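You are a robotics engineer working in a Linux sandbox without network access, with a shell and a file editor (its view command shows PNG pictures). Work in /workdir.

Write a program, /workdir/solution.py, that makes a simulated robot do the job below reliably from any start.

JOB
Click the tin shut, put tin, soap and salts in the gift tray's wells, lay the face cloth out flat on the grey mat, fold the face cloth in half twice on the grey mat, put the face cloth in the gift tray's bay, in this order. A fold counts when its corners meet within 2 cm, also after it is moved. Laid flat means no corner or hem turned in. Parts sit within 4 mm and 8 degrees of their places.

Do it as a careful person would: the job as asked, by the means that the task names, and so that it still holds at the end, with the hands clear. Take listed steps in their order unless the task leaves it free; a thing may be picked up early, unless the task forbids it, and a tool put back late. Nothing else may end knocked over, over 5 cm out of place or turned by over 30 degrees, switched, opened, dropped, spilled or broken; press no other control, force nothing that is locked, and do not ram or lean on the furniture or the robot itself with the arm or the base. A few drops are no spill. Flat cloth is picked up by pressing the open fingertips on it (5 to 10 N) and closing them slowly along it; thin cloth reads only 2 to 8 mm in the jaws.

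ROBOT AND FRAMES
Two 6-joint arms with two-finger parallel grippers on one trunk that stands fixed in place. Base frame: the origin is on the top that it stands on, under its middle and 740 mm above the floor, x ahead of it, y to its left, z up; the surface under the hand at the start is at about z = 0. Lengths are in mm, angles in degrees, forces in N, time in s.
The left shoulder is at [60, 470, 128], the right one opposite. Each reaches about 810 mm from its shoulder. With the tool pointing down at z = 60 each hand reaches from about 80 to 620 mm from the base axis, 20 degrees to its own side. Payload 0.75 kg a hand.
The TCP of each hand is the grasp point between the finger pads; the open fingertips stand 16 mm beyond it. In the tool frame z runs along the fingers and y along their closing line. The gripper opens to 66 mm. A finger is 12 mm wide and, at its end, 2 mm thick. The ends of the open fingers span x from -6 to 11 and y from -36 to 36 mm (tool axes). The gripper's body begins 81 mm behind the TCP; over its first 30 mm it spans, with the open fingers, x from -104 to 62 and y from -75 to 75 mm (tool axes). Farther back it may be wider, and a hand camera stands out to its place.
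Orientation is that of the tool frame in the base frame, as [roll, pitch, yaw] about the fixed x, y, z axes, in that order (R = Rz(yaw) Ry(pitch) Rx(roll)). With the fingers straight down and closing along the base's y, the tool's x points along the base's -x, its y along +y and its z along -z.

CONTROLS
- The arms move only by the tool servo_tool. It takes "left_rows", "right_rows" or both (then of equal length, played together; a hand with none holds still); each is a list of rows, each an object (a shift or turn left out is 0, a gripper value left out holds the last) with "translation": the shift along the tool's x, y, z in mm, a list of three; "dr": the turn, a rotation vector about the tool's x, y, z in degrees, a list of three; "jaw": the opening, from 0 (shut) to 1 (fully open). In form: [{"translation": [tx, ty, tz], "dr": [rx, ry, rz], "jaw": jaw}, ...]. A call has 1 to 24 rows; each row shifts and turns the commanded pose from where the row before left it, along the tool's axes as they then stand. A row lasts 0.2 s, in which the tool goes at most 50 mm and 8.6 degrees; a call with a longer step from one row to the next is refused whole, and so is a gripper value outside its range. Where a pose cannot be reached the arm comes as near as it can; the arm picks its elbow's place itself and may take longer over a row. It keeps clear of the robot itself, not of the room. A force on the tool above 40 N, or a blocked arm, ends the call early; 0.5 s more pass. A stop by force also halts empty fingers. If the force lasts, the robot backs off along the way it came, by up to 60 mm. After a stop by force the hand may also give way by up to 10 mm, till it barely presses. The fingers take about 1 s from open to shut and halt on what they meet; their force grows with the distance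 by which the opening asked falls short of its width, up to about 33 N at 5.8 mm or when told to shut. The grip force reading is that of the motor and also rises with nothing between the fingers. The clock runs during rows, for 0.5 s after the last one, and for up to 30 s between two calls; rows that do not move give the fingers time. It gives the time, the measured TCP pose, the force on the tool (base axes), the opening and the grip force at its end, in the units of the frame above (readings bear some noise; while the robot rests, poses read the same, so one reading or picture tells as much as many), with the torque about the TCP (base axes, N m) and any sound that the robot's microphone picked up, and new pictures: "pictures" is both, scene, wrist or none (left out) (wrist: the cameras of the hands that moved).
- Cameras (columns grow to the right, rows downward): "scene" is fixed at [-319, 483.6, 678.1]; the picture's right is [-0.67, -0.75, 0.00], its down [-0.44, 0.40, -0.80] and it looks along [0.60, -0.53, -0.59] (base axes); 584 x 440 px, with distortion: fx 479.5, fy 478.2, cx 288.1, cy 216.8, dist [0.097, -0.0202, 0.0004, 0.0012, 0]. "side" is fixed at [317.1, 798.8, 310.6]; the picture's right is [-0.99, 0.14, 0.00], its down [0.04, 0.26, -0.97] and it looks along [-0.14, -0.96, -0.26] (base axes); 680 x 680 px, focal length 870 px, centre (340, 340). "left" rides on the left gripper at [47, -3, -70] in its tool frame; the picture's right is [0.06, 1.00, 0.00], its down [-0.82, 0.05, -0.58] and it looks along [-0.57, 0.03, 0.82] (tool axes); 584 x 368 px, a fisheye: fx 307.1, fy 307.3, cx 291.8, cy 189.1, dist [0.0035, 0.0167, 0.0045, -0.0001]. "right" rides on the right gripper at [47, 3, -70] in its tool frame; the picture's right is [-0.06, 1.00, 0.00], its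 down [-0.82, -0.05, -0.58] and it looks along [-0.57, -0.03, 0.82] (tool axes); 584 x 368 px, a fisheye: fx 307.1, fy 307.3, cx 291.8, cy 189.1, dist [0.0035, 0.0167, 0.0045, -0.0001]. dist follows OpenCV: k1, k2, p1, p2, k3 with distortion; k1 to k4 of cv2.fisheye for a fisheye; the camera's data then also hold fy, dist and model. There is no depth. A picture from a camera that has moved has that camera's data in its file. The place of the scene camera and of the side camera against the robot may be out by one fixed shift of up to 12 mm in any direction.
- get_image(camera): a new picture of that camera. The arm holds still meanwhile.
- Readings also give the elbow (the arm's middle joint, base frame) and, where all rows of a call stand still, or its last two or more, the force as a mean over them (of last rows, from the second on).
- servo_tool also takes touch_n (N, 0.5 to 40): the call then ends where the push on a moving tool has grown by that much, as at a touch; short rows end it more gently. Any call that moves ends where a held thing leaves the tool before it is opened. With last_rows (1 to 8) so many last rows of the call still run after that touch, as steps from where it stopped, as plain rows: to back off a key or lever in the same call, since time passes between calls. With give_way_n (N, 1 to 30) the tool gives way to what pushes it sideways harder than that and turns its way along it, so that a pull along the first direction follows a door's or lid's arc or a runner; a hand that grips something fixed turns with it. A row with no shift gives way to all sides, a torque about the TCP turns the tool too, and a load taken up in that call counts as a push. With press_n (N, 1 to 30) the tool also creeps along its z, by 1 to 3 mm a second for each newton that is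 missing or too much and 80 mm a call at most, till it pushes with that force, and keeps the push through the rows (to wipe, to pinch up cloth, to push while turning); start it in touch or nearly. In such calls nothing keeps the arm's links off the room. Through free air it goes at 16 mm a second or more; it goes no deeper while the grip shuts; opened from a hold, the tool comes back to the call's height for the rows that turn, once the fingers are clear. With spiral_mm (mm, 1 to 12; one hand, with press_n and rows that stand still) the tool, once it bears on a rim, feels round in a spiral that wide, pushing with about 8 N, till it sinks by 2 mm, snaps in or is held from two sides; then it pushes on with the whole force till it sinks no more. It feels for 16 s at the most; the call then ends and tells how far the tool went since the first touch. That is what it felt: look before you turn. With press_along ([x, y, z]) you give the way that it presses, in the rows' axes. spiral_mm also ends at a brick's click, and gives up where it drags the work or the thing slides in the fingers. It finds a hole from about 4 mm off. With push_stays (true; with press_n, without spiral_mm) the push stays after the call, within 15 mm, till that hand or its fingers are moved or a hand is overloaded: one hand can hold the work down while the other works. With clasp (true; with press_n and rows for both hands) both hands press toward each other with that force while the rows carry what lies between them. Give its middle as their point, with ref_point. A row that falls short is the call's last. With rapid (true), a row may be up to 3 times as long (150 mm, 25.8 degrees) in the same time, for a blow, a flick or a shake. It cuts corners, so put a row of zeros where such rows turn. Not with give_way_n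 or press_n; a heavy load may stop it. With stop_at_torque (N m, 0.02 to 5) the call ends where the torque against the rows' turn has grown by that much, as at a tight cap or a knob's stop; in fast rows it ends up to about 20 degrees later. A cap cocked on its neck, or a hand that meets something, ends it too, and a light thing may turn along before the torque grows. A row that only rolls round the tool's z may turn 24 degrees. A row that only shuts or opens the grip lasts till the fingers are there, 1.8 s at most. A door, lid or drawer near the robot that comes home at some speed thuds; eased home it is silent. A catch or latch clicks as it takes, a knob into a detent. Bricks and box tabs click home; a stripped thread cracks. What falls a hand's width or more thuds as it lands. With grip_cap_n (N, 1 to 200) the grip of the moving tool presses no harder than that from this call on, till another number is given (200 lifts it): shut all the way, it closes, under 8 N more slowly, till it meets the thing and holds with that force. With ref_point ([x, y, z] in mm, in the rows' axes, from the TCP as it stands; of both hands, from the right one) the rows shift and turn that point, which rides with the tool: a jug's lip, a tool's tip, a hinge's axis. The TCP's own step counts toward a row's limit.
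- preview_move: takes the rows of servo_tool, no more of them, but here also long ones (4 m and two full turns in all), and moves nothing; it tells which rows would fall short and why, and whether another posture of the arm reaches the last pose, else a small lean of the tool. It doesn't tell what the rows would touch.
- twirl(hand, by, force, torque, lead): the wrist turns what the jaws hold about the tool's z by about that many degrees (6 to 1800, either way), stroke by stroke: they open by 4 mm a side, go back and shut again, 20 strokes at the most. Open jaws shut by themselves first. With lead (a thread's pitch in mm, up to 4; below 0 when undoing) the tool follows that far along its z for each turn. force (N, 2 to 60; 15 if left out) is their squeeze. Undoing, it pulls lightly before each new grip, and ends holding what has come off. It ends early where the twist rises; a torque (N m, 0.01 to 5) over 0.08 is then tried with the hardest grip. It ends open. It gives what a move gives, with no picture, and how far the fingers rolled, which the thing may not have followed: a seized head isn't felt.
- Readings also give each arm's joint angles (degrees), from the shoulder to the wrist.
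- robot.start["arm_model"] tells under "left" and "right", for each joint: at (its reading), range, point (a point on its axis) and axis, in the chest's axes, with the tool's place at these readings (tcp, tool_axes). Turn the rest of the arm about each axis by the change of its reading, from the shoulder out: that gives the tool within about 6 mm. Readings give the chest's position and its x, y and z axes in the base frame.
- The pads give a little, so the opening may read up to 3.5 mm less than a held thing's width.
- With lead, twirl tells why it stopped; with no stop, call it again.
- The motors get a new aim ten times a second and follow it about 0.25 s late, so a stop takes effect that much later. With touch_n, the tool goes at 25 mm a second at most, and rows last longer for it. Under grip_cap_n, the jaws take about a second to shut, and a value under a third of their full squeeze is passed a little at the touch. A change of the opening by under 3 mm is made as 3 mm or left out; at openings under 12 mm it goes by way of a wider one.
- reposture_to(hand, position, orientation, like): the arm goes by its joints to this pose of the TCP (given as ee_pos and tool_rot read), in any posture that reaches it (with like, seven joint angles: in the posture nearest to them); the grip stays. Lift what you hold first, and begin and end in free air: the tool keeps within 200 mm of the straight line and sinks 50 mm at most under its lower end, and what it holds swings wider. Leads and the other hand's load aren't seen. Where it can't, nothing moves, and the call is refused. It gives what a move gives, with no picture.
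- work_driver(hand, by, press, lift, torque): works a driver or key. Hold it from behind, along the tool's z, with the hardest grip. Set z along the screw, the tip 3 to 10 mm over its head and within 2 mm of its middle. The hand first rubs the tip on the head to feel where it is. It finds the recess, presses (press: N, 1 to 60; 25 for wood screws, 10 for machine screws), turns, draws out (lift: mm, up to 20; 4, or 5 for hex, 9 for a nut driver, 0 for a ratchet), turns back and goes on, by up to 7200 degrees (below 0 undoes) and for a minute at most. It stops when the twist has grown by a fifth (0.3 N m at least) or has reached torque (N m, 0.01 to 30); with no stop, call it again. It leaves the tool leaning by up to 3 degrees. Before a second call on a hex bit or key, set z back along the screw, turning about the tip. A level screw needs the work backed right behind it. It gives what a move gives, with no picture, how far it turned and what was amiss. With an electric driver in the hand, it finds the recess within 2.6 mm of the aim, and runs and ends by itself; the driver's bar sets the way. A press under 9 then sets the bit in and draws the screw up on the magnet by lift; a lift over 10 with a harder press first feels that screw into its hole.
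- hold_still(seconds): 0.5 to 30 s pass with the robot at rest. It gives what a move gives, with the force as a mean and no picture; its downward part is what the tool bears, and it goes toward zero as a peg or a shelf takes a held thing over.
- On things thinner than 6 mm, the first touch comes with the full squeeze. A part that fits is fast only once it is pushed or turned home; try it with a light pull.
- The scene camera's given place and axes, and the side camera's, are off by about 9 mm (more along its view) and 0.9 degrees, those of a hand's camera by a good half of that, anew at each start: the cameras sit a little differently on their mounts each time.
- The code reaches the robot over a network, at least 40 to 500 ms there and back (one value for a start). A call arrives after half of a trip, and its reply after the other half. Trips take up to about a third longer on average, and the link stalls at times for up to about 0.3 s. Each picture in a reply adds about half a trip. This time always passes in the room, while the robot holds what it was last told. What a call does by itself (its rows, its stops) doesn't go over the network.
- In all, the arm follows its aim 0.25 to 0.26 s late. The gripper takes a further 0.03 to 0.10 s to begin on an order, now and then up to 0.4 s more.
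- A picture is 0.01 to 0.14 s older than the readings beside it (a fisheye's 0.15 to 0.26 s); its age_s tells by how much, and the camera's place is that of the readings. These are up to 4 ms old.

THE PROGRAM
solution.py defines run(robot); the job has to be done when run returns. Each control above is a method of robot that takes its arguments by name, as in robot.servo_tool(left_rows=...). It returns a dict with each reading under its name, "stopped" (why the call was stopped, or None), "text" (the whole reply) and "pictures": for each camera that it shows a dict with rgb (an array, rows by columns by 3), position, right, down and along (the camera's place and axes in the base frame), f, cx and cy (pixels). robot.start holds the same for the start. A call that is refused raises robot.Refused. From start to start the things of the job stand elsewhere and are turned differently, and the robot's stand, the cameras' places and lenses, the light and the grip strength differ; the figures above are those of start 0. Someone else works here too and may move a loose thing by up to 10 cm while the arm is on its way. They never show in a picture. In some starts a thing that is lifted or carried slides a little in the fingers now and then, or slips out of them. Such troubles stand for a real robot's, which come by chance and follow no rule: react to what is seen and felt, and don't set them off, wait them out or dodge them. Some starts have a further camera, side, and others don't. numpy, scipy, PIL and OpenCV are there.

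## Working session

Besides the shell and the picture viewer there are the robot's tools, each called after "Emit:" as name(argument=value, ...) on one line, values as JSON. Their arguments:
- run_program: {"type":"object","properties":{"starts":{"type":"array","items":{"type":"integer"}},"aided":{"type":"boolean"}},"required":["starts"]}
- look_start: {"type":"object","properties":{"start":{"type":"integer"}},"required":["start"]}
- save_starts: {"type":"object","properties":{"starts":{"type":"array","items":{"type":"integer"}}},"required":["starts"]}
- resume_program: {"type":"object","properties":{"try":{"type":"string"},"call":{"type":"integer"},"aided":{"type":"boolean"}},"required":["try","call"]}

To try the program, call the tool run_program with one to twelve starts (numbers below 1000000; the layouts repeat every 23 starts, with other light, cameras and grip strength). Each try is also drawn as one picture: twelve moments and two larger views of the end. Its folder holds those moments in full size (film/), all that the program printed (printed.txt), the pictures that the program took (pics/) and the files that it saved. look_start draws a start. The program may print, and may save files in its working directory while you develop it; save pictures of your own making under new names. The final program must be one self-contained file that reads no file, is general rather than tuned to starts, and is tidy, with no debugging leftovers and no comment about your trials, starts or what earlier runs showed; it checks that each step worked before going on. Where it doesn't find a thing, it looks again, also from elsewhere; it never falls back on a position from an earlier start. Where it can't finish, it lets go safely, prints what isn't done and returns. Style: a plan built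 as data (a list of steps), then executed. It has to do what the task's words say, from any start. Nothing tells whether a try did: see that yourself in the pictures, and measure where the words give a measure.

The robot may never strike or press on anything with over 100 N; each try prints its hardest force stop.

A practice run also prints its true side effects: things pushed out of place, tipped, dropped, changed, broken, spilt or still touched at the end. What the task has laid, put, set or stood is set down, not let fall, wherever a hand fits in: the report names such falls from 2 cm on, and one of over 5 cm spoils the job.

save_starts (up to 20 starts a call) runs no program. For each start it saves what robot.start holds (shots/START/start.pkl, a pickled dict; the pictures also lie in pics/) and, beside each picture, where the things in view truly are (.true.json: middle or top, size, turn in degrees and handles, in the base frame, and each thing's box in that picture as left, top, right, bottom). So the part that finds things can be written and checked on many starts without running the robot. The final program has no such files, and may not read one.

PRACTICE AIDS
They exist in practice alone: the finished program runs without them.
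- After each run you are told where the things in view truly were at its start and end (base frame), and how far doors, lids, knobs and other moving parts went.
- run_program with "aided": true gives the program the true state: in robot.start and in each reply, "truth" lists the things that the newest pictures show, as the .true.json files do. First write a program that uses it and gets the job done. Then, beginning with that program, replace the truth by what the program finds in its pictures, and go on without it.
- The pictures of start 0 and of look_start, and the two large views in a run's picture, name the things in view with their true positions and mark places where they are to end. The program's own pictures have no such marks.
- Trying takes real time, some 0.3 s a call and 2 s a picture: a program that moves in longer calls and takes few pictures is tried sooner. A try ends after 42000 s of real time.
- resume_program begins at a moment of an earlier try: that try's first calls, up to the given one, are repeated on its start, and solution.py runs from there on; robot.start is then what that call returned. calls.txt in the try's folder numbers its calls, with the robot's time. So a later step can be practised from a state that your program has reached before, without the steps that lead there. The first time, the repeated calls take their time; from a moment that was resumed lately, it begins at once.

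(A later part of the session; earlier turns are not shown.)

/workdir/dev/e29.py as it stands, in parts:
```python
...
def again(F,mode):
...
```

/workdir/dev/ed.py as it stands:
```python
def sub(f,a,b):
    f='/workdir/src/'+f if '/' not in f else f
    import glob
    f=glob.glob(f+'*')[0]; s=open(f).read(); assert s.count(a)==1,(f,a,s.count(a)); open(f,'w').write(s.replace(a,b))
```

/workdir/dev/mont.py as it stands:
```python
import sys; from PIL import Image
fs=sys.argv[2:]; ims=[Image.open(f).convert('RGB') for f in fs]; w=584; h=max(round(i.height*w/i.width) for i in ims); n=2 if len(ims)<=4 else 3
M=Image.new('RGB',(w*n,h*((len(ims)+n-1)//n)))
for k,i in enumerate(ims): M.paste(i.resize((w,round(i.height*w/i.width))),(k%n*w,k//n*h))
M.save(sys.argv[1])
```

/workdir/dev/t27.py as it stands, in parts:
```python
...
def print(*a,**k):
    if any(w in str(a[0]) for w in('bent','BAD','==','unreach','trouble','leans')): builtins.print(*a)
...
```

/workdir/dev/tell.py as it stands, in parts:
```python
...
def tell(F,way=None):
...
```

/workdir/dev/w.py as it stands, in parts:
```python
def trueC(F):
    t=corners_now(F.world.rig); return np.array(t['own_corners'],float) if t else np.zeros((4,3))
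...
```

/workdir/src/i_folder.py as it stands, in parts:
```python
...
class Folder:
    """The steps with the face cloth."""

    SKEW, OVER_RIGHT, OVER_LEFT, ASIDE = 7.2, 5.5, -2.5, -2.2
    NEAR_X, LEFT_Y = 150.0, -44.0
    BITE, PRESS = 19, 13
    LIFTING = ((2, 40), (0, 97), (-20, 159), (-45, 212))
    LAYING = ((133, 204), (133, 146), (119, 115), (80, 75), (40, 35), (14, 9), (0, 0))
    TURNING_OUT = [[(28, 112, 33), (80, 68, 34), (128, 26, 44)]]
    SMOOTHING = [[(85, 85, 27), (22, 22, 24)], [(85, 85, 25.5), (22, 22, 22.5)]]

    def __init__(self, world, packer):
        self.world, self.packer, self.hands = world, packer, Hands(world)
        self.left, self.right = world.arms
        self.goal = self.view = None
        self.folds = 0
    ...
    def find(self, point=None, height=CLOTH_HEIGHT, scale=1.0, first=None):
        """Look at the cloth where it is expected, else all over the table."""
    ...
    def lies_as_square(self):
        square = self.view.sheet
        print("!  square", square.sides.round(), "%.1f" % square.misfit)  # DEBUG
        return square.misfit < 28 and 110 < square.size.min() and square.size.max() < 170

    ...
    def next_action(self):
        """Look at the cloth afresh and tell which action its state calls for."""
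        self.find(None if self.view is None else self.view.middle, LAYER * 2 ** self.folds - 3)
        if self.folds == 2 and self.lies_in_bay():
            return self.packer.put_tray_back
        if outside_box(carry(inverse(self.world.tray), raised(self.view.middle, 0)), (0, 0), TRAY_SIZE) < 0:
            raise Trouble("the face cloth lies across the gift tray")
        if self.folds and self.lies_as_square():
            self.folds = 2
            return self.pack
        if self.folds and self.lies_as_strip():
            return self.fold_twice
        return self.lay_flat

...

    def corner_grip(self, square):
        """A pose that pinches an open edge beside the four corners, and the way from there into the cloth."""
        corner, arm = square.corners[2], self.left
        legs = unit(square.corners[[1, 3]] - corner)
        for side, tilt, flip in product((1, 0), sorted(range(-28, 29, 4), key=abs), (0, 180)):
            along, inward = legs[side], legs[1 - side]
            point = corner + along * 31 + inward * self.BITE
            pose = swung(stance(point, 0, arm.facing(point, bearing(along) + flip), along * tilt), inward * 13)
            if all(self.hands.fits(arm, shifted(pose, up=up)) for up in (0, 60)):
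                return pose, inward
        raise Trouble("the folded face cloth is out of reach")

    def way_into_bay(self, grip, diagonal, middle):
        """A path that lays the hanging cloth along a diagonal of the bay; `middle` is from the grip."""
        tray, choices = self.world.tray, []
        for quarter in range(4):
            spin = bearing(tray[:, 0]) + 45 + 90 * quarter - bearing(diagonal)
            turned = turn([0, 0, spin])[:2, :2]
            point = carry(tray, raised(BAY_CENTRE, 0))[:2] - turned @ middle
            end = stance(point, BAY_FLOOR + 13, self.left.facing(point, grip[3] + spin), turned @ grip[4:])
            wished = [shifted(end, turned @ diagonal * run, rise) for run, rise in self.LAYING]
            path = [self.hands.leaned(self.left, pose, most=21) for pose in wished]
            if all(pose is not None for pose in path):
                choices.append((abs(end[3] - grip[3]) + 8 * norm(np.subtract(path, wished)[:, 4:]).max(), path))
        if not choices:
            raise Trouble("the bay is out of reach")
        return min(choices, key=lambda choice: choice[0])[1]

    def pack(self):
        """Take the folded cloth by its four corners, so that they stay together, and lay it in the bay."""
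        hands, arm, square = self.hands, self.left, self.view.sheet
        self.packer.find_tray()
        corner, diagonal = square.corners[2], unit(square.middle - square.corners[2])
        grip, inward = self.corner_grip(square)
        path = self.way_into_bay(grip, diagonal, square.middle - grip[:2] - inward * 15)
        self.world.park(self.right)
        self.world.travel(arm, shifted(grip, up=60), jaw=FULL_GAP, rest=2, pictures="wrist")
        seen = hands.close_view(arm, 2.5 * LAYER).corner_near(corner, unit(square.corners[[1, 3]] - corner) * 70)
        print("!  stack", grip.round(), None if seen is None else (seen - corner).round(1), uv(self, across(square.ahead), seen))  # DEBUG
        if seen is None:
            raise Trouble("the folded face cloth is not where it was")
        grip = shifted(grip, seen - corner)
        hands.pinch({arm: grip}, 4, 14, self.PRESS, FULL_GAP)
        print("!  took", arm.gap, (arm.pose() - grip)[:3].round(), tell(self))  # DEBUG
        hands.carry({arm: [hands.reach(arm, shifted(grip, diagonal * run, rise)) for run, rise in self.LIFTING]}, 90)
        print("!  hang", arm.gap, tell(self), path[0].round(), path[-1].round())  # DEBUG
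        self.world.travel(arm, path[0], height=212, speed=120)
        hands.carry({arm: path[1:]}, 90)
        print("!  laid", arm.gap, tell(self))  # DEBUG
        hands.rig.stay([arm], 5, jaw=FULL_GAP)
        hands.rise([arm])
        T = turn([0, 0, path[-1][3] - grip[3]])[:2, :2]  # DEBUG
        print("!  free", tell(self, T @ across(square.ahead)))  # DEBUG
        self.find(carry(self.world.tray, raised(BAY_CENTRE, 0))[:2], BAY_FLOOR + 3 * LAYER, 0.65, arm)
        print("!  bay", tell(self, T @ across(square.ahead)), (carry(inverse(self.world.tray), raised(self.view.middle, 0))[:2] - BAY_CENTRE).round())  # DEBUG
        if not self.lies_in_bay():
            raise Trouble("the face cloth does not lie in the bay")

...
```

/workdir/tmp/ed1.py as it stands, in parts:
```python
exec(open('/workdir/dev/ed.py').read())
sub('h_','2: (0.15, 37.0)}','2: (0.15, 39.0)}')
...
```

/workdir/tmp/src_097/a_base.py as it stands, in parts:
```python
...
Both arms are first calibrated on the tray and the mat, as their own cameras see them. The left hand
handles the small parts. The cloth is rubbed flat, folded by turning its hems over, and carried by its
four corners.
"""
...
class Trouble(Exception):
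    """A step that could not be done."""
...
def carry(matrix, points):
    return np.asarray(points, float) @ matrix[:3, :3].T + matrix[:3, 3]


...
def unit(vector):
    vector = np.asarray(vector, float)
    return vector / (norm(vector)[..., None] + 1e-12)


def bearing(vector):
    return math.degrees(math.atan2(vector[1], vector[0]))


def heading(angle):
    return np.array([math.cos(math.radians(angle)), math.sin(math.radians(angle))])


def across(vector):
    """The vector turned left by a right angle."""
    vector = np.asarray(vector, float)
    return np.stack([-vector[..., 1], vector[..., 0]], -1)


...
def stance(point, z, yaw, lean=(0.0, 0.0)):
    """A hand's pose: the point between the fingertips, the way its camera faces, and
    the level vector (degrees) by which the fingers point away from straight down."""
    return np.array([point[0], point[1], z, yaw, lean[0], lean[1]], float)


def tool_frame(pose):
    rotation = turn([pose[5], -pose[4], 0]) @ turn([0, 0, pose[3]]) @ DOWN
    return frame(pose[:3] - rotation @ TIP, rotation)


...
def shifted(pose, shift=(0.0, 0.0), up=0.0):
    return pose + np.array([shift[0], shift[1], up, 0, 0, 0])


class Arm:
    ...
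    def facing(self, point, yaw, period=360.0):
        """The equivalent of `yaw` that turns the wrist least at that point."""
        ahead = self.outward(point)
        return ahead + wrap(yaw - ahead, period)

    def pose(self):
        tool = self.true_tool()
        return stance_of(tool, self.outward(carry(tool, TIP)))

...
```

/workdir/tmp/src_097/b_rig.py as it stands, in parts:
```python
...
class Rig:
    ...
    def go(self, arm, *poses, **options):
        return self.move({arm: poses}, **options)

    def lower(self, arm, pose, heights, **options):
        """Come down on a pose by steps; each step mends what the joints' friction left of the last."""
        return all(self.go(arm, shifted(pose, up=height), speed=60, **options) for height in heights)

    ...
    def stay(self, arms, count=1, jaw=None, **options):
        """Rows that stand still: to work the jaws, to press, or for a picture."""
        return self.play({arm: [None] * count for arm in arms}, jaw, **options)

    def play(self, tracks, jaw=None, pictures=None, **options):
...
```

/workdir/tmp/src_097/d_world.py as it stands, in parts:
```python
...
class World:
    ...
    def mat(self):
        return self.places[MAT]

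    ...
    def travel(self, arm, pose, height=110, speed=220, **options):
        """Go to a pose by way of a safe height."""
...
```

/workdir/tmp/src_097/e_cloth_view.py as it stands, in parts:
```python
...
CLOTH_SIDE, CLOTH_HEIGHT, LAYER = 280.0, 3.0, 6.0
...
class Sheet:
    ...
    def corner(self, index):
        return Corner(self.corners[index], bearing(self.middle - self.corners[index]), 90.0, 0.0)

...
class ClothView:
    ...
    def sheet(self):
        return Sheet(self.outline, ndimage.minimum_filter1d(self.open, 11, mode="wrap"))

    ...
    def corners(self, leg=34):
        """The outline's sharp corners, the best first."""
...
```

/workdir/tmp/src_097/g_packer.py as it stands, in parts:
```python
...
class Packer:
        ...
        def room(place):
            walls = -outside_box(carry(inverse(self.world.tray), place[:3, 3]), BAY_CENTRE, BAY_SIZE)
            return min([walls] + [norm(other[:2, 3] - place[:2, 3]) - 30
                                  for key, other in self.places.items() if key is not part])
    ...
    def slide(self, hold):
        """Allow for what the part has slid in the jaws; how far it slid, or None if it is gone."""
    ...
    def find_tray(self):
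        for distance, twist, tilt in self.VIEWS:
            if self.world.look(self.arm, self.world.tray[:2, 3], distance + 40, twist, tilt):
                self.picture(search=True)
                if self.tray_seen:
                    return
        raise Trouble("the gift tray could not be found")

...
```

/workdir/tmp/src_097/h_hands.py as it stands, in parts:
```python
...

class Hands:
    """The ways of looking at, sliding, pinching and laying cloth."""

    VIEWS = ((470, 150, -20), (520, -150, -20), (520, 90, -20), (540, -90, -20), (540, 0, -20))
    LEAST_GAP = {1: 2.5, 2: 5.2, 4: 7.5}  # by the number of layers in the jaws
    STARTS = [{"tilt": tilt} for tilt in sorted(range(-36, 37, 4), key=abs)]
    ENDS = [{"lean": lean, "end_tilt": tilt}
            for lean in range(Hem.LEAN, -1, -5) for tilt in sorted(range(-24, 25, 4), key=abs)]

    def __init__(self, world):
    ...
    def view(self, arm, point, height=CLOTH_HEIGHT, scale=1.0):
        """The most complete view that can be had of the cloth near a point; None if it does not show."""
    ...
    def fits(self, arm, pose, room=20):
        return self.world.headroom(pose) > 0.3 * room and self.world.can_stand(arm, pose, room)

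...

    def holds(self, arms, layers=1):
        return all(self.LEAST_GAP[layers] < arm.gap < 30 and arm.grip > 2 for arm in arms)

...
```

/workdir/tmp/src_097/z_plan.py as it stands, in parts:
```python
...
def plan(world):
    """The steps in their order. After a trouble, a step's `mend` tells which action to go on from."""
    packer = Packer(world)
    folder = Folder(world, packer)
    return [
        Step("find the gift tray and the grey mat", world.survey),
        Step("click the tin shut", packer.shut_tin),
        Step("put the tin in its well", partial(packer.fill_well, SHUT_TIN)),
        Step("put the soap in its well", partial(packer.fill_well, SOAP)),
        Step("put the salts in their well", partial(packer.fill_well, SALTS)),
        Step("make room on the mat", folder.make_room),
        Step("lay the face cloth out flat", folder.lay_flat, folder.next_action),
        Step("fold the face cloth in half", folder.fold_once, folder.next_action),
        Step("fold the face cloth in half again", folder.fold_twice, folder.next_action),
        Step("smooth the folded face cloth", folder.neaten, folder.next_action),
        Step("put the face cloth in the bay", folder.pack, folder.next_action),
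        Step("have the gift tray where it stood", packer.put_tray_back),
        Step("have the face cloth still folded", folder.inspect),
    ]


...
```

```bash
cd /workdir; cat src/g_packer.py | sed -n 1,140p
```

```text
# ---------------------------------------------------------------- handling tin, lid, soap and salts

class Hold:
    """A part in the jaws: its frame in the tool's, and how the camera saw it when it was taken."""

    def __init__(self, part, local, seen):
        self.part, self.local, self.seen = part, local, seen

    def pose(self, foot, yaw):
        """The hand's pose that has the part's foot at this point."""
        pose = stance(foot, foot[2], yaw)
        pose[:3] += foot - (tool_frame(pose) @ self.local)[:3, 3]
        return pose


class Packer:
    """The left hand's work with the small parts."""

    VIEWS = ((270, 60, -5), (270, -60, -5), (330, 150, -15), (330, -130, -15), (400, 0, -25), (400, 120, -30))

    def __init__(self, world):
        self.world, self.rig, self.arm = world, world.rig, world.rig.left
        self.places = {}
        self.seated = set()
        self.tray_seen, self.tray_home = False, None

    # ------------------------------------------------------------ seeing

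    def ground(self, point):
        """The height of what a part would stand on at a point; None far from the tray."""
        local = carry(inverse(self.world.tray), raised(point, 0))
        if outside_box(local, (0, 0), TRAY_SIZE) > 0:
            return 0.0 if norm(local) < 350 and norm(point[:2]) > 65 else None
        return BAY_FLOOR if outside_box(local, BAY_CENTRE, BAY_SIZE) < 0 else TRAY_TOP

    def well(self, part):
        centre, depth = WELLS[part]
        return self.world.tray @ flat_frame(*centre, 0, TRAY_TOP - depth)

    def picture(self, hold=None, search=False):
        """The newest picture; the tray's place is brought up to date from it."""
        camera = self.world.camera(self.arm)
        places = dict(self.places)
        if hold:
            places[hold.part] = self.arm.true_tool() @ hold.local
        hidden = sum(cover(camera, carry(place, part.bulk)) for part, place in places.items()) > 0
        self.tray_seen = self.world.follow_tray(camera, hidden, search)
        self.places.update({part: self.well(part) for part in self.seated})
        return camera

    def spot(self, part, camera, hold=None, least=0.55):
        """Update a part's place from a picture if it shows better than `least`; its score then, else 0."""
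        view = PartView(part, camera)
        if hold:
            view.clear &= ~ndimage.binary_dilation(hold.part.colour(camera.rgb) > 0.3, iterations=3)
        place, score = view.near(self.places[part]) if part in self.places else (None, 0.0)
        if score < 0.8:
            elsewhere = view.search(self.ground)
            place, score = elsewhere if elsewhere[1] > score + 0.12 else (place, score)
        print("   spot", part.name, "%.2f" % score, None if place is None else carry(inverse(self.world.tray), place[:3, 3]))  # DEBUG
        if score <= least:
            return 0.0
        self.places[part] = place
        return score

    def find(self, *parts):
        """Look over the tray, from further places if need be, till all these parts have shown well."""
        scores = dict.fromkeys(parts, 0.55)
        for distance, twist, tilt in self.VIEWS:
            if self.world.look(self.arm, carry(self.world.tray, raised(BAY_CENTRE, 0)), distance, twist, tilt):
                camera = self.picture(search=True)
                for part in {*self.places, *parts} - self.seated if self.tray_seen else ():
                    least = scores.get(part, 0.8)
                    scores[part] = self.spot(part, camera, least=min(least, 0.85)) or least
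                if min(scores.values()) >= 0.8:
                    return
        missing = [part.name for part in parts if scores[part] == 0.55]
        if missing:
            raise Trouble(" and ".join(missing) + " could not be found")

    def in_jaws(self, part, local):
        """Where the newest picture shows the held part in the tool's frame, or None."""
        camera = Camera(self.rig.reply["pictures"][self.arm.side])
        camera.place = self.arm.mount
        seen, score = PartView(part, camera).near(local, rises=True)
        print("   in jaws", "%.2f" % score, seen[:3, 3] - local[:3, 3], self.arm.gap)  # DEBUG
        return seen if score > 0.5 and self.grips(part) else None

    def grips(self, part):
        return self.arm.gap > part.width - 6

    # ------------------------------------------------------------ planning

    def finger_room(self, part, pose, opening):
        """How far the opened fingers stay from the other parts and from the tray's walls."""
        fingers = pose[:2] + np.outer([-1, 1], across(heading(pose[3]))) * (opening / 2 + 3)
        room = [norm(fingers - place[:2, 3]).min() - other.radius - 6 - 0.3 * (place[2, 3] + other.height - pose[2])
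                for other, place in self.places.items()
                if other is not part and place[2, 3] + other.height > pose[2] - 3
                and norm(place[:2, 3] - pose[:2]) > 15]
        if pose[2] < TRAY_TOP + 1.5:
            local = carry(inverse(self.world.tray), raised(fingers, 0))
            walls = np.maximum(-outside_box(local, BAY_CENTRE, BAY_SIZE), outside_box(local, (0, 0), TRAY_SIZE))
            room.append(walls.min() - 7)
        return min(room + [10.0])

    def best_stance(self, part, place, opening, goal=None):
        """The hand's pose for a part at `place` that also suits `goal`; a round part is not turned on the way."""
        goal = place if goal is None else goal
        spin = 0 if part.round else wrap(bearing(goal[:, 1]) - bearing(place[:, 1]), 180)
        over_walls = np.clip(TRAY_TOP + 2 - place[2, 3], part.grip_height, max(part.height - 8, part.grip_height))
        choices = []
        for more in range(0, 360, 15 if part.round else 180):
            yaw = self.arm.facing(place[:2, 3], bearing(place[:, 1]) + more)
            for height in {part.grip_height, over_walls}:
                first, last = (stance(spot[:2, 3], spot[2, 3] + height, yaw + turned)
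                               for spot, turned in ((place, 0), (goal, spin)))
                room = min(self.finger_room(part, first, opening), self.finger_room(part, last, part.width + 12))
                choices.append((abs(yaw + spin / 2 - self.arm.outward(first)) / 60 + height / 4 - room, first, last))
        for _, first, last in sorted(choices, key=lambda choice: choice[0]):
            if self.world.can_stand(self.arm, first, 20) and self.world.can_stand(self.arm, last, 20):
                return first
        if goal is place:
            raise Trouble(part.name + " is out of reach")
        return self.best_stance(part, place, opening)

    def route(self, hold, start, end):
        """A path of poses that keeps the held part and the fingers clear of the other parts."""
        foot = min((tool_frame(pose) @ hold.local)[2, 3] for pose in (start, end))
        tall = [(other, place) for other, place in self.places.items() if place[2, 3] + other.height > foot - 4]
        reach = max(hold.part.radius, hold.part.width / 2 + 12) + 5
        for side in sorted(range(-120, 121, 20), key=abs):
            middle = shifted((start + end) / 2, across(unit(end[:2] - start[:2])) * side)
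            if self.world.can_stand(self.arm, middle) and all(
                    distance_to_leg(place[:2, 3], a[:2], b[:2]) > other.radius + reach
                    for other, place in tall for a, b in ((start, middle), (middle, end))):
                return [start, middle, end]
        rise = max([place[2, 3] + other.height + 8 - foot for other, place in tall] + [0])
```

```bash
cd /workdir; ls runs/115_start604 runs/115_start604/pics; grep '^!' runs/115_start604/trace.txt | cut -c1-420; cat dev/logwrap.py | cut -c1-240; sed -n 140,395p src/g_packer.py | grep -n "def "; grep -n "TRAY_SIZE\|BAY_\|TRAY_TOP" src/c_edges.py src/f_parts_view.py | head
```

```text
runs/115_start604:
calls.txt
film
film.png
log.pkl
pics
printed.txt
solution.py
trace.txt

runs/115_start604/pics:
223_right.json
223_right.png
225_scene.json
225_scene.png
231_right.json
231_right.png
232_right.json
232_right.png
233_scene.json
233_scene.png
239_left.json
239_left.png
239_scene.json
239_scene.png
240_left.json
240_left.png
240_scene.json
240_scene.png
241_left.json
241_left.png
241_scene.json
241_scene.png
242_left.json
242_left.png
242_scene.json
242_scene.png
247_right.json
247_right.png
248_right.json
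248_right.png
249_scene.json
249_scene.png
! V (94, 604) {'to': (215, -150)}
! before <4:14 al[-7  7  2 -2] ac[ 1  0  5 -6] z[25 15  9  5] top42>
! slid -3 d0[ 0. -0.] d12[-1.  0.] d3[ 0. -0.] <4:13 al[-7  6  3 -2] ac[ 1  0  5 -6] z[25 15  9  5] top41>
! corner [ 207. -138.] [0. 1.]
! pose [ 208. -138.   22. -140.   35.  -42.] [ 86.  39.  88. -82.  29.  14.]
! in [-9. -4. -1. -1. -1. -1.] moved [[4, -4, 15], [3, -2, 18], [8, -8, 13], [10, -8, 16]]
! took 8.9 [[8, -5, 23], [9, -6, 32], [14, -12, 28], [16, -12, 31]] <4:14 al[-3  9 -1 -5] ac[-3 -3  7 -1] z[48 47 37 36] top48>
! hang 8.9 <4:13 al[-3  9 -1 -4] ac[-1 -1  6 -3] z[233 231 219 221] top233>
! laid 8.9 <4:11 al[-6  5  3 -2] ac[ 0  1  4 -5] z[64 70 54 56] top70>
! free d0[-1.  1.] d12[1. 2.] d3[-0. -2.] <4:14 al[-7  7  2 -2] ac[ 3  1  4 -8] z[24 15  9  5] top41>


import pickle as _pickle, time as _time
np.set_printoptions(suppress=True, linewidth=200, precision=1)
class _Log:
    def __init__(s, robot):
        s._cloth = None; s._r = robot; s.start = robot.start; s.Refused = robot.Refused; s.n = 0
        s.f = open('log.pkl', 'wb'); s.t0 = _time.time(); s.note(dict(name='start', kw={}, out=robot.start))
    def note(s, rec):
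        _pickle.dump(rec, s.f); s.f.flush()
    def __getattr__(s, name):
        def call(**kw):
            out = getattr(s._r, name)(**kw); s.n += 1; s._last = out; s._cloth = truth(out, 'face cloth') or s._cloth
            s.note(dict(name=name, kw=kw, out=out, wall=_time.time() - s.t0))
            if name != 'preview_move' and 'time_s' in out:
                line = '#%d t%.1f w%.0f' % (s.n, out['time_s'], _time.time() - s.t0)
                for h in ('left', 'right'):
                    if h + '_rows' in kw:
                        line += ' %s %s F%s g%.1f/%.0f' % (h[0].upper(), np.array(out[h + '_ee_pos']), np.array(out[h + '_ft_force']).round(0), out[h + '_finger_gap'], out[h + '_grasp_force'])
                extra = [l for l in out['text'].split('\n') if l and not l.startswith(('time_s', 'left_', 'right_', 'chest', 'left joints', 'right joints'))]
                print(line, list(out.get('pictures') or {}) or '', ' | '.join(extra)[:260], flush=True)
            else:
                print('#%d' % s.n, name, kw.get('camera', ''), flush=True)
            return out
        return call
def truth(reply, name):
    return next((t for t in reply.get('truth', []) if t['name'] == name), None)
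_run = run
def run(robot):
    import sys, traceback
    real = sys.stdout; sys.stdout = open('trace.txt', 'w', buffering=1); log = _Log(robot)
    try:
        return _run(log)
    except BaseException:
        traceback.print_exc(file=sys.stdout); raise
    finally:
        sys.stdout.close(); sys.stdout = real
        print('wall %.0f s' % (_time.time() - log.t0), '|', ' / '.join(l.strip() for l in open('trace.txt') if l.startswith('!'))[:int(globals().get("ECHO",1500))])
4:    def free_spot(self, part):
6:        def room(place):
15:    def rise(self, jaw=None):
19:    def pick(self, part, goal=None):
49:    def let_go(self, part):
53:    def bring(self, hold, place, rim, aside=0.0):
68:    def slide(self, hold):
80:    def feel_in(self, hold, place, rim):
101:    def set_down(self, hold):
110:    def seat(self, part):
117:    def deliver(self, part):
154:    def press_lid(self):
166:    def shut_tin(self):
184:    def sits_in_well(self, part):
199:    def find_tray(self):
207:    def wall_grip(self, shift):
219:    def keep_tray_home(self):
224:    def put_tray_back(self):
228:    def slide_tray(self, point):
247:    def fill_well(self, part):
src/c_edges.py:221:TRAY_SIZE, TRAY_TOP, BAY_FLOOR = (220, 300), 24.0, 6.0
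src/c_edges.py:222:BAY_CENTRE, BAY_SIZE = (0, -41), (208, 206)
src/c_edges.py:226:TRAY = Outline(np.vstack([box_edge(BAY_CENTRE, BAY_SIZE, 5), box_edge((0, 0), TRAY_SIZE, 8) * [1, 1, -1, -1],
src/c_edges.py:228:                          ring_edge(SALTS_WELL, 13.2, 4)]), TRAY_TOP, brightness, 360)
src/f_parts_view.py:130:            pixels, z = np.argwhere(labels == label + 1)[:, ::-1], BAY_FLOOR
```

```bash
cd /workdir; python3 dev/mont.py tmp/m.png runs/115_start604/pics/239_scene.png runs/115_start604/pics/239_left.png runs/115_start604/pics/240_scene.png runs/115_start604/pics/240_left.png runs/115_start604/pics/241_scene.png runs/115_start604/pics/242_left.png; sed -n 335,395p src/g_packer.py; cat dev/t125.py; cat dev/t104.py
```

```text
        print("!  sits", part.name, "%.2f" % score, off[:3, 3], "%.1f" % bearing(off[:, 0]))  # DEBUG
        return score > 0.55 and norm(off[:2, 3]) < 5 and off[2, 3] < 0.65 * WELLS[part][1]

    def find_tray(self):
        for distance, twist, tilt in self.VIEWS:
            if self.world.look(self.arm, self.world.tray[:2, 3], distance + 40, twist, tilt):
                self.picture(search=True)
                if self.tray_seen:
                    return
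        raise Trouble("the gift tray could not be found")

    def wall_grip(self, shift):
        """A pose astride the bay's wall, as nearly in line with the tray's middle and the shift as may be."""
        tray, half = self.world.tray, np.array(TRAY_SIZE) / 2 - 3
        spots = [((side * half[0], y), 90) for side in (-1, 1) for y in range(-115, 11, 25)]
        spots += [((x, -half[1]), 0) for x in range(-75, 76, 25)]
        spots = [(carry(tray, raised(local, 0))[:2], bearing(tray[:, 0]) + yaw) for local, yaw in spots]
        for point, yaw in sorted(spots, key=lambda spot: abs((spot[0] - tray[:2, 3]) @ across(shift))):
            pose = stance(point, BAY_FLOOR + 7, self.arm.facing(point, yaw, 180))
            if all(self.world.can_stand(self.arm, shifted(pose, share * shift), 30) for share in (0, 1)):
                return pose
        raise Trouble("the gift tray's wall is out of reach")

    def keep_tray_home(self):
        """Note where the tray stood before the hand, or a part that hung low in it, may have shifted it."""
        if self.tray_home is None:
            self.tray_home = self.world.tray[:2, 3]

    def put_tray_back(self):
        if self.tray_home is not None:
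            self.slide_tray(self.tray_home)

    def slide_tray(self, point):
        """Slide the tray by its wall till its middle is at that point."""
        self.keep_tray_home()
        for _ in range(4):
            self.find_tray()
            shift = point - self.world.tray[:2, 3]
            print("!  tray off", shift, "%.1f" % bearing(self.world.tray[:, 0]))  # DEBUG
            if norm(shift) < 12:
                return
            pose = self.wall_grip(shift)
            self.world.travel(self.arm, shifted(pose, up=45), jaw=26, rest=3)
            if self.rig.lower(self.arm, pose, (18, 0)):
                self.rig.stay([self.arm], 3, jaw=0)
                if self.arm.gap > 2 and self.rig.go(self.arm, shifted(pose, shift + unit(shift) * 9), speed=50):
                    self.world.places[TRAY] = frame(raised(shift, 0)) @ self.world.tray
                self.rig.stay([self.arm], 2, jaw=24)
            self.rise()
        raise Trouble("the gift tray would not slide")

    def fill_well(self, part):
        for attempt in range(6):
            if attempt or part not in self.places:
                self.find(part)
            over_well = norm((self.places[part] - self.well(part))[:2, 3]) < 8
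            if over_well and self.sits_in_well(part) or self.deliver(part) and self.sits_in_well(part):
                self.seated.add(part)
                return
            print("! again", part.name)  # DEBUG
        raise Trouble(part.name + " did not go into the well")
exec(open('/workdir/dev/t104.py').read().split('if __name__')[0])
SK=np.array([-0.55,0,1.5,1.3,1.3,1.0]); AS=np.array([0,1.,0,0,0,0]); FL=np.array([-0.4,0,0,0,0,0]); SM=np.array([0.35,-1.15,0.7,-2.3,0,0])
OR=np.array([-0.74,0,0.24,1.0,0,0.1]); OL=np.array([0.4,0,0,0.2,0,-1.0])
K={71:(7.8,7,-4,-3.4,37),74:(7.1,7,-4,-1.6,41)}
Ms=[]
for r in (71,74,76,83,84,94,96,104):
    try: M=data([r])[0]
    except Exception as e: print(r,e); continue
    print(r,len(M),M.mean(0).round(1),M.std(0).round(1)); Ms.append(M-M.mean(0))
E=np.vstack(Ms)*1.04; print(E.std(0)); rng=np.random.default_rng(0); E=(E[None]+rng.normal(0,1,(100,)+E.shape)).reshape(-1,6)
now=data([96,104])[0].mean(0)+SM; print('now',now,(mx(E+now)<=20).mean())
res=sorted((((mx(E+now+np.array(k)@np.array([SK,AS,FL,OR,OL]))<=20).mean(),k) for k in itertools.product((-1,0,1,2),(-4,-3,-2,-1,0),(-8,-4,0),(-6,-4,-2,0),(0,3,6,9,12))),reverse=True)
for r,k in res[:12]: print('skew aside flap overR overL',k,'%.3f'%r,(now+np.array(k)@np.array([SK,AS,FL,OR,OL])).round(1))
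import sys,re,glob,numpy as np,itertools
exec(open('/workdir/dev/t48.py').read().split('import os')[0]); exec(open('/workdir/dev/ends.py').read())
vec=lambda Q:np.r_[(Q[:2].mean(0)-Q[2:].mean(0)),(Q[0]-Q[1]),(Q[2]-Q[3])]
def cor(v): m,A,B=v[...,:2],v[...,2:4],v[...,4:]; return np.stack([m+A/2,m-A/2,B/2,-B/2],-2)
def mx(v): Q=cor(v); return np.linalg.norm(Q[...,:,None,:]-Q[...,None,:,:],axis=-1).max((-1,-2))
def data(runs):
    M,B=[],[]
    for r in runs:
        if r in ENDS:
            for s,(m,C) in ENDS[r].items():
                C=np.array(C,float); o=C[:,:2].mean(0)-m; a=np.arctan2(o[1],o[0])-np.pi/4
                al=np.array([np.cos(a),np.sin(a)]); ac=np.array([al[1],-al[0]]); B.append(vec((C[:,:2]-C[:,:2].mean(0))@np.array([al,ac]).T))
            continue
        for d in sorted(glob.glob('/workdir/runs/%03d_*'%r)):
            T=[l[1:].strip() for l in open(d+'/trace.txt') if l.startswith('!')]
            for tag,X in(('wiped',M),('bay',B)):
                l=[four(l) for l in T if l.startswith(tag)]
                if l and l[-1]: X.append(vec(l[-1][1][:,:2]))
    return np.array(M),np.array(B)
if __name__=='__main__':
    M,B=data(list(map(int,sys.argv[1:]))); print('p t A B'); print('mat',len(M),M.mean(0),M.std(0),(mx(M)<=20).mean()); print('bay',len(B),B.mean(0),B.std(0),(mx(B)<=20).mean())
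    rng=np.random.default_rng(0); J=lambda X:(X[None]+rng.normal(0,1.3,(150,)+X.shape)).reshape(-1,6); m,b=J(M),J(B)
    def ev(p,t,s,u):
        d=np.r_[p,t,s,s+u,s,s-u]; return (mx(m+d)<=20).mean(),(mx(b+d)<=20).mean()
    print('now',np.round(np.array(ev(0,0,0,0))*100))
    res=sorted(((np.prod(ev(*k)),k) for k in itertools.product((-3,-1.5,0,1.5),(-1.5,0,1.5,3),(-2,-1,0,1),(-6,-4,-2,0))),reverse=True)
    for r,k in res[:10]: print('p t skew over',k,'%.3f'%r,np.round(np.array(ev(*k))*100))
    for k in [(0,0,0,-2),(0,0,0,-4),(0,1.5,0,0),(0,1.5,0,-2)]: print(k,np.round(np.array(ev(*k))*100))
```

View /workdir/tmp/m.png

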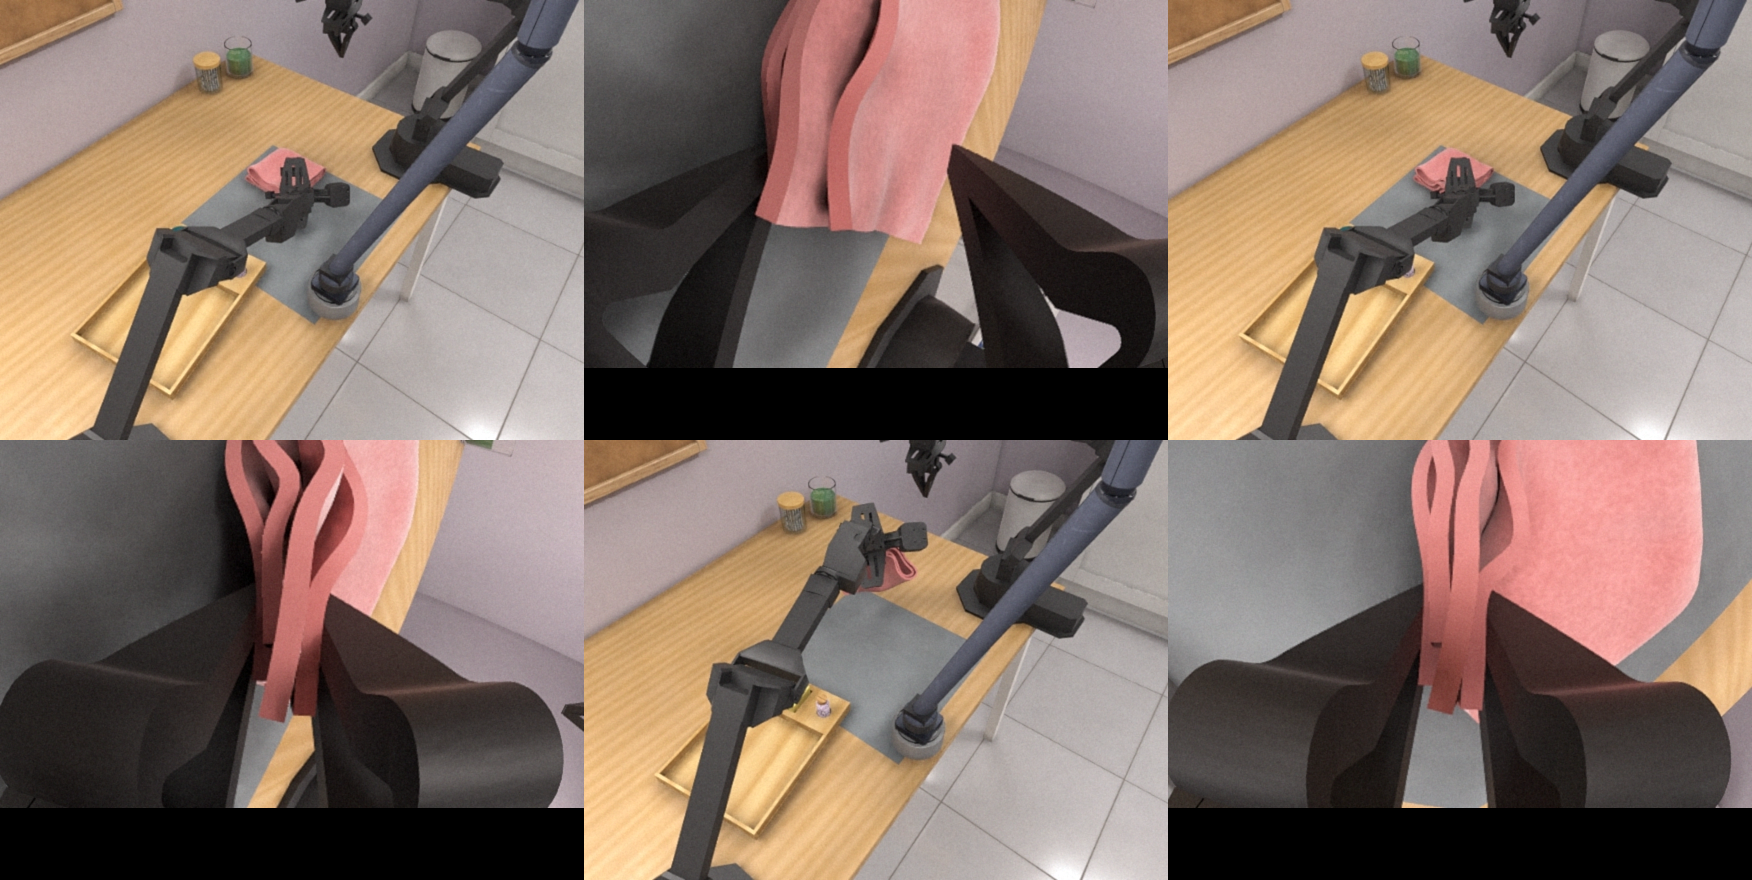

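```bash
cd /workdir; grep -n '^#' runs/115_start604/trace.txt | sed -n 12,24p | cut -c1-330; ls runs/*/snap_10.pkl | wc -l; ls runs/*/snap_10.pkl | cut -d/ -f2 | tr '\n' ' '; cat dev/ed.py
```

```text
20:#12 t567.4 w58 L [ 187.7 -135.2   70.5] F[-1. -1.  2.] g50.0/0  
21:#13 t569.3 w59 L [ 187.8 -138.3   41.9] F[-0. -0.  3.] g50.0/0  
22:#14 t570.5 w61 L [ 187.2 -136.6   33.9] F[0. 2. 2.] g50.0/0  
23:#15 t573.7 w70 L [ 213.  -182.1   30.1] F[-3. 10.  6.] g49.6/0 ['scene', 'left'] 
25:#16 t576.5 w90 L [ 220.4 -180.6   26.6] F[-0.  4.  2.] g8.9/25 ['scene', 'left'] 
28:#17 t580.9 w128 L [ 241.1 -202.5  208.1] F[ 1. -5. -4.] g8.9/25 ['scene', 'left'] 
31:#18 t586.4 w181 L [ 155.  -103.8   33.3] F[  2. -15.  -0.] g8.9/25 ['scene', 'left'] 
34:#19 t589.6 w206 L [ 153.  -103.2   33.1] F[ 1. -6. -2.] g65.9/0  
35:#20 t591.3 w215 L [152.3 -99.9  74.2] F[ 1. -2. -5.] g65.9/0  
36:#21 t597.2 w221 L [274.  428.4 233.6] F[-1.  0. -4.] g65.9/0  
37:#22 t603.0 w227 R [ 212.8 -197.7  221. ] F[-2. -5. -3.] g65.9/0  
38:#23 t605.6 w230 R [ 200.8 -147.6  221.4] F[-2. -6. -2.] g65.9/0 ['right'] 
39:#24 t608.9 w234 R [ 201.4 -146.   222.6] F[-1. -5. -3.] g0.0/20 ['right'] 
102
042_start47 042_start49 042_start51 042_start52 042_start53 042_start54 042_start55 042_start57 042_start58 042_start59 042_start65 050_start69 050_start72 050_start77 050_start79 050_start80 050_start82 050_start83 050_start85 050_start87 051_start101 051_start104 051_start106 051_start107 051_start109 051_start74 051_start75 051_start88 051_start93 051_start94 051_start96 051_start99 065_start161 065_start164 065_start165 065_start166 065_start167 065_start169 065_start171 065_start174 065_start175 065_start178 065_start180 067_start207 067_start208 067_start209 067_start210 067_start211 067_start212 067_start213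 067_start214 067_start216 067_start217 067_start219 094_start502 094_start527 094_start550 094_start601 094_start602 094_start603 094_start604 094_start605 094_start606 094_start607 094_start703 094_start706 095_start608 095_start609 095_start610 095_start611 095_start612 095_start613 095_start614 095_start615 095_start616 095_start618 095_start619 095_start620 096_start621 096_start622 096_start623 096_start624 096_start625 096_start626 096_start627 096_start628 096_start630 096_start631 096_start632 096_start633 104_start724 104_start725 104_start726 104_start727 104_start728 104_start729 104_start730 104_start731 104_start732 104_start733 104_start734 104_start735 def sub(f,a,b):
    f='/workdir/src/'+f if '/' not in f else f
    import glob
    f=glob.glob(f+'*')[0]; s=open(f).read(); assert s.count(a)==1,(f,a,s.count(a)); open(f,'w').write(s.replace(a,b))
```

```bash
cd /workdir; cp -r src tmp/src_115; cat > tmp/edit.py <<'EOF'
exec(open('/workdir/dev/ed.py').read())
sub('a_', "The cloth is rubbed flat, folded by turning its hems over, and carried by its\nfour corners.",
          "The cloth is rubbed flat, folded by turning its hems over, scooped up by\nits four corners and laid in the bay.")
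sub('h_', '''class Hands:
''', '''class Scoop:
    """A hand that leans low, slides one finger under the folded cloth's open corner along `way`, and lifts it."""

    LEAN, CARRYING_LEAN, GAP, RUN_UP, DEPTH = 55.0, 13.0, 50.0, 15.0, 40.0
    LIFTING = ((5, 60, 0.85), (20, 110, 0.5), (30, 165, 0.15), (30, 212, 0.0))

    def __init__(self, arm, corner, way):
        self.arm, self.corner, self.way = arm, corner, way
        self.yaw = arm.facing(corner, bearing(way) - 90)

    def at(self, depth, height=0.0):
        """The pose that has the lower fingertip that far in from the corner and that high over the mat."""
        ahead, up = (self.GAP / 2 + 2) * heading(self.LEAN)
        return stance(self.corner + self.way * (depth + ahead), height + up, self.yaw, self.way * self.LEAN)

    def run(self, height):
        return [self.at(depth, height) for depth in np.linspace(-self.RUN_UP, self.DEPTH, 6)]

    def lift(self):
        """The poses by which the hand comes upright as the cloth leaves the mat."""
        return [stance(self.at(self.DEPTH + ahead), height, self.yaw,
                       self.way * np.interp(share, [0, 1], [self.CARRYING_LEAN, self.LEAN]))
                for ahead, height, share in self.LIFTING]

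    def poses(self):
        return [self.at(-self.RUN_UP), self.at(-self.RUN_UP, 50), self.at(self.DEPTH), *self.lift()]


class Hands:
''')
sub('h_', '''    def holds(self, arms, layers=1):
''', '''    def scoop_up(self, scoop):
        """Slide the lower finger along the mat under all four layers and shut the jaws; else draw it out again."""
        rig, arm, run = self.rig, scoop.arm, scoop.run(3)
        self.world.travel(arm, shifted(run[0], up=47), height=150, jaw=scoop.GAP, rest=0)
        if rig.lower(arm, run[0], (9, 0), rest=0):
            print("!  low", (arm.pose() - arm.goal).round())  # DEBUG
            rig.play({arm: [None] * 5 + run[1:] + run[-1:]}, press_n=3, press_along=(-tool_frame(run[0])[2, :3]).tolist())
            print("!  under", ((arm.pose() - run[-1])[:2] @ np.array([scoop.way, across(scoop.way)]).T).round(), round(arm.pose()[2] - run[-1][2] + 3), arm.force.round(), tell(self))  # DEBUG
            rig.stay([arm], 4, jaw=0)
        print("!  took", arm.gap, tell(self))  # DEBUG
        if not self.holds([arm], 4):
            rig.stay([arm], 4, jaw=scoop.GAP)
            rig.go(arm, scoop.at(-scoop.RUN_UP, 6), scoop.at(-scoop.RUN_UP, 90), speed=60)
            raise Trouble("the face cloth was not caught in all its layers")

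    def holds(self, arms, layers=1):
''')
sub('i_', '''    BITE, PRESS = 19, 13
    LIFTING = ((2, 40), (0, 97), (-20, 159), (-45, 212))
''', '')
sub('i_', "            return self.pack\n", "            return self.bring_out\n")
s=open('/workdir/src/i_folder.py').read()
a=s.index('    def corner_grip'); b=s.index('    def way_into_bay')
s=s[:a]+'''    def scoop(self, farther=0.0):
        square = self.view.sheet
        way = unit(square.middle - square.corners[2])
        return Scoop(self.left, square.corners[2] + way * farther, way)

    def lack_of_room(self, room):
        """How far the folded cloth must go along its diagonal for the left hand to scoop it up with that room."""
        for farther in range(0, 200, 10):
            if all(self.hands.fits(self.left, pose, room) for pose in self.scoop(farther).poses()):
                return farther
        raise Trouble("the folded face cloth is out of reach")

    def bring_out(self):
        """Slide the folded cloth away from the mast and the tray, till the left hand can lean beside it."""
        self.packer.find_tray()
        for _ in range(3):
            self.find(self.view.middle, 3 * LAYER, 0.65, self.left)
            if not self.lies_as_square():
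                raise Trouble("the second fold has come apart")
            if not self.lack_of_room(12):
                return
            way, middle = self.scoop().way, self.view.sheet.middle
            shift = way * (self.lack_of_room(24) + 15)
            self.hands.slide({self.right: (middle + way * 25, middle + way * 25 + shift)}, height=33)
            print("!  slid", shift.round(), tell(self))  # DEBUG
        raise Trouble("the folded face cloth would not slide")

'''+s[b:]
a=s.index('    def pack(self)'); b=s.index('        self.world.travel(arm, path[0], height=212')
s=s[:a]+'''    def pack(self):
        """Take the folded cloth by its four corners, so that they stay together, and lay it in the bay."""
        hands, arm, square, scoop = self.hands, self.left, self.view.sheet, self.scoop()
        grip = scoop.lift()[-1]
        path = self.way_into_bay(grip, scoop.way, square.middle - scoop.corner - scoop.way * self.HELD_AT)
        hands.way = across(square.ahead)  # DEBUG
        print("!  stack", scoop.corner.round(), round(bearing(scoop.way)), (trueC(self)[:, :2].mean(0) - scoop.corner).round(), tell(self, hands.way))  # DEBUG
        hands.scoop_up(scoop)
        hands.carry({arm: scoop.lift()}, 90)
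        print("!  hang", arm.gap, tell(self), path[0].round(), path[-1].round())  # DEBUG
'''+s[b:]
open('/workdir/src/i_folder.py','w').write(s)
sub('i_', "    NEAR_X, LEFT_Y = 150.0, -44.0\n", "    NEAR_X, LEFT_Y, HELD_AT = 150.0, -44.0, 30.0\n")
sub('z_', '''        Step("put the face cloth in the bay"''', '''        Step("bring the face cloth into the left hand's reach", folder.bring_out, folder.next_action),
        Step("put the face cloth in the bay"''')
EOF
python3 tmp/edit.py; cat dev/w.py | cut -c1-260; grep '^!' runs/115_start604/trace.txt | tail -3; grep -n "cloth" runs/115_start604/trace.txt | tail -4
```

```text
def trueC(F):
    t=corners_now(F.world.rig); return np.array(t['own_corners'],float) if t else np.zeros((4,3))
def uv(F,way,o=None):
    C=trueC(F); Q=(C[:,:2]-(C[:,:2].mean(0) if o is None else o))@np.array([way,-across(way)]).T
    print('   true',C.astype(int).tolist(),'way',np.round(way,4).tolist(),'o',None if o is None else np.round(o,1).tolist())
    return ' '.join('%d,%d,%d'%(round(a),round(b),round(z)) for (a,b),z in zip(Q,C[:,2]))
def variant():
    import fcntl
    with open('/workdir/tmp/count.txt','a+') as f:
        fcntl.flock(f,fcntl.LOCK_EX); f.seek(0); n=len(f.read()); f.write('x')
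    return n
! hang 8.9 <4:13 al[-3  9 -1 -4] ac[-1 -1  6 -3] z[233 231 219 221] top233>
! laid 8.9 <4:11 al[-6  5  3 -2] ac[ 0  1  4 -5] z[64 70 54 56] top70>
! free d0[-1.  1.] d12[1. 2.] d3[-0. -2.] <4:14 al[-7  7  2 -2] ac[ 3  1  4 -8] z[24 15  9  5] top41>
26:   cloth [[222, -156, 48], [222, -144, 47], [232, -154, 37], [223, -158, 36]] 0.26 48.0
29:   cloth [[244, -179, 233], [245, -167, 231], [251, -177, 219], [242, -180, 221]] 0.15 233.0
32:   cloth [[158, -96, 64], [160, -85, 70], [163, -87, 54], [153, -91, 56]] 0.23 70.0
42:   cloth [[137, -62, 24], [138, -48, 15], [140, -53, 9], [128, -55, 5]] 0.27 41.0
```

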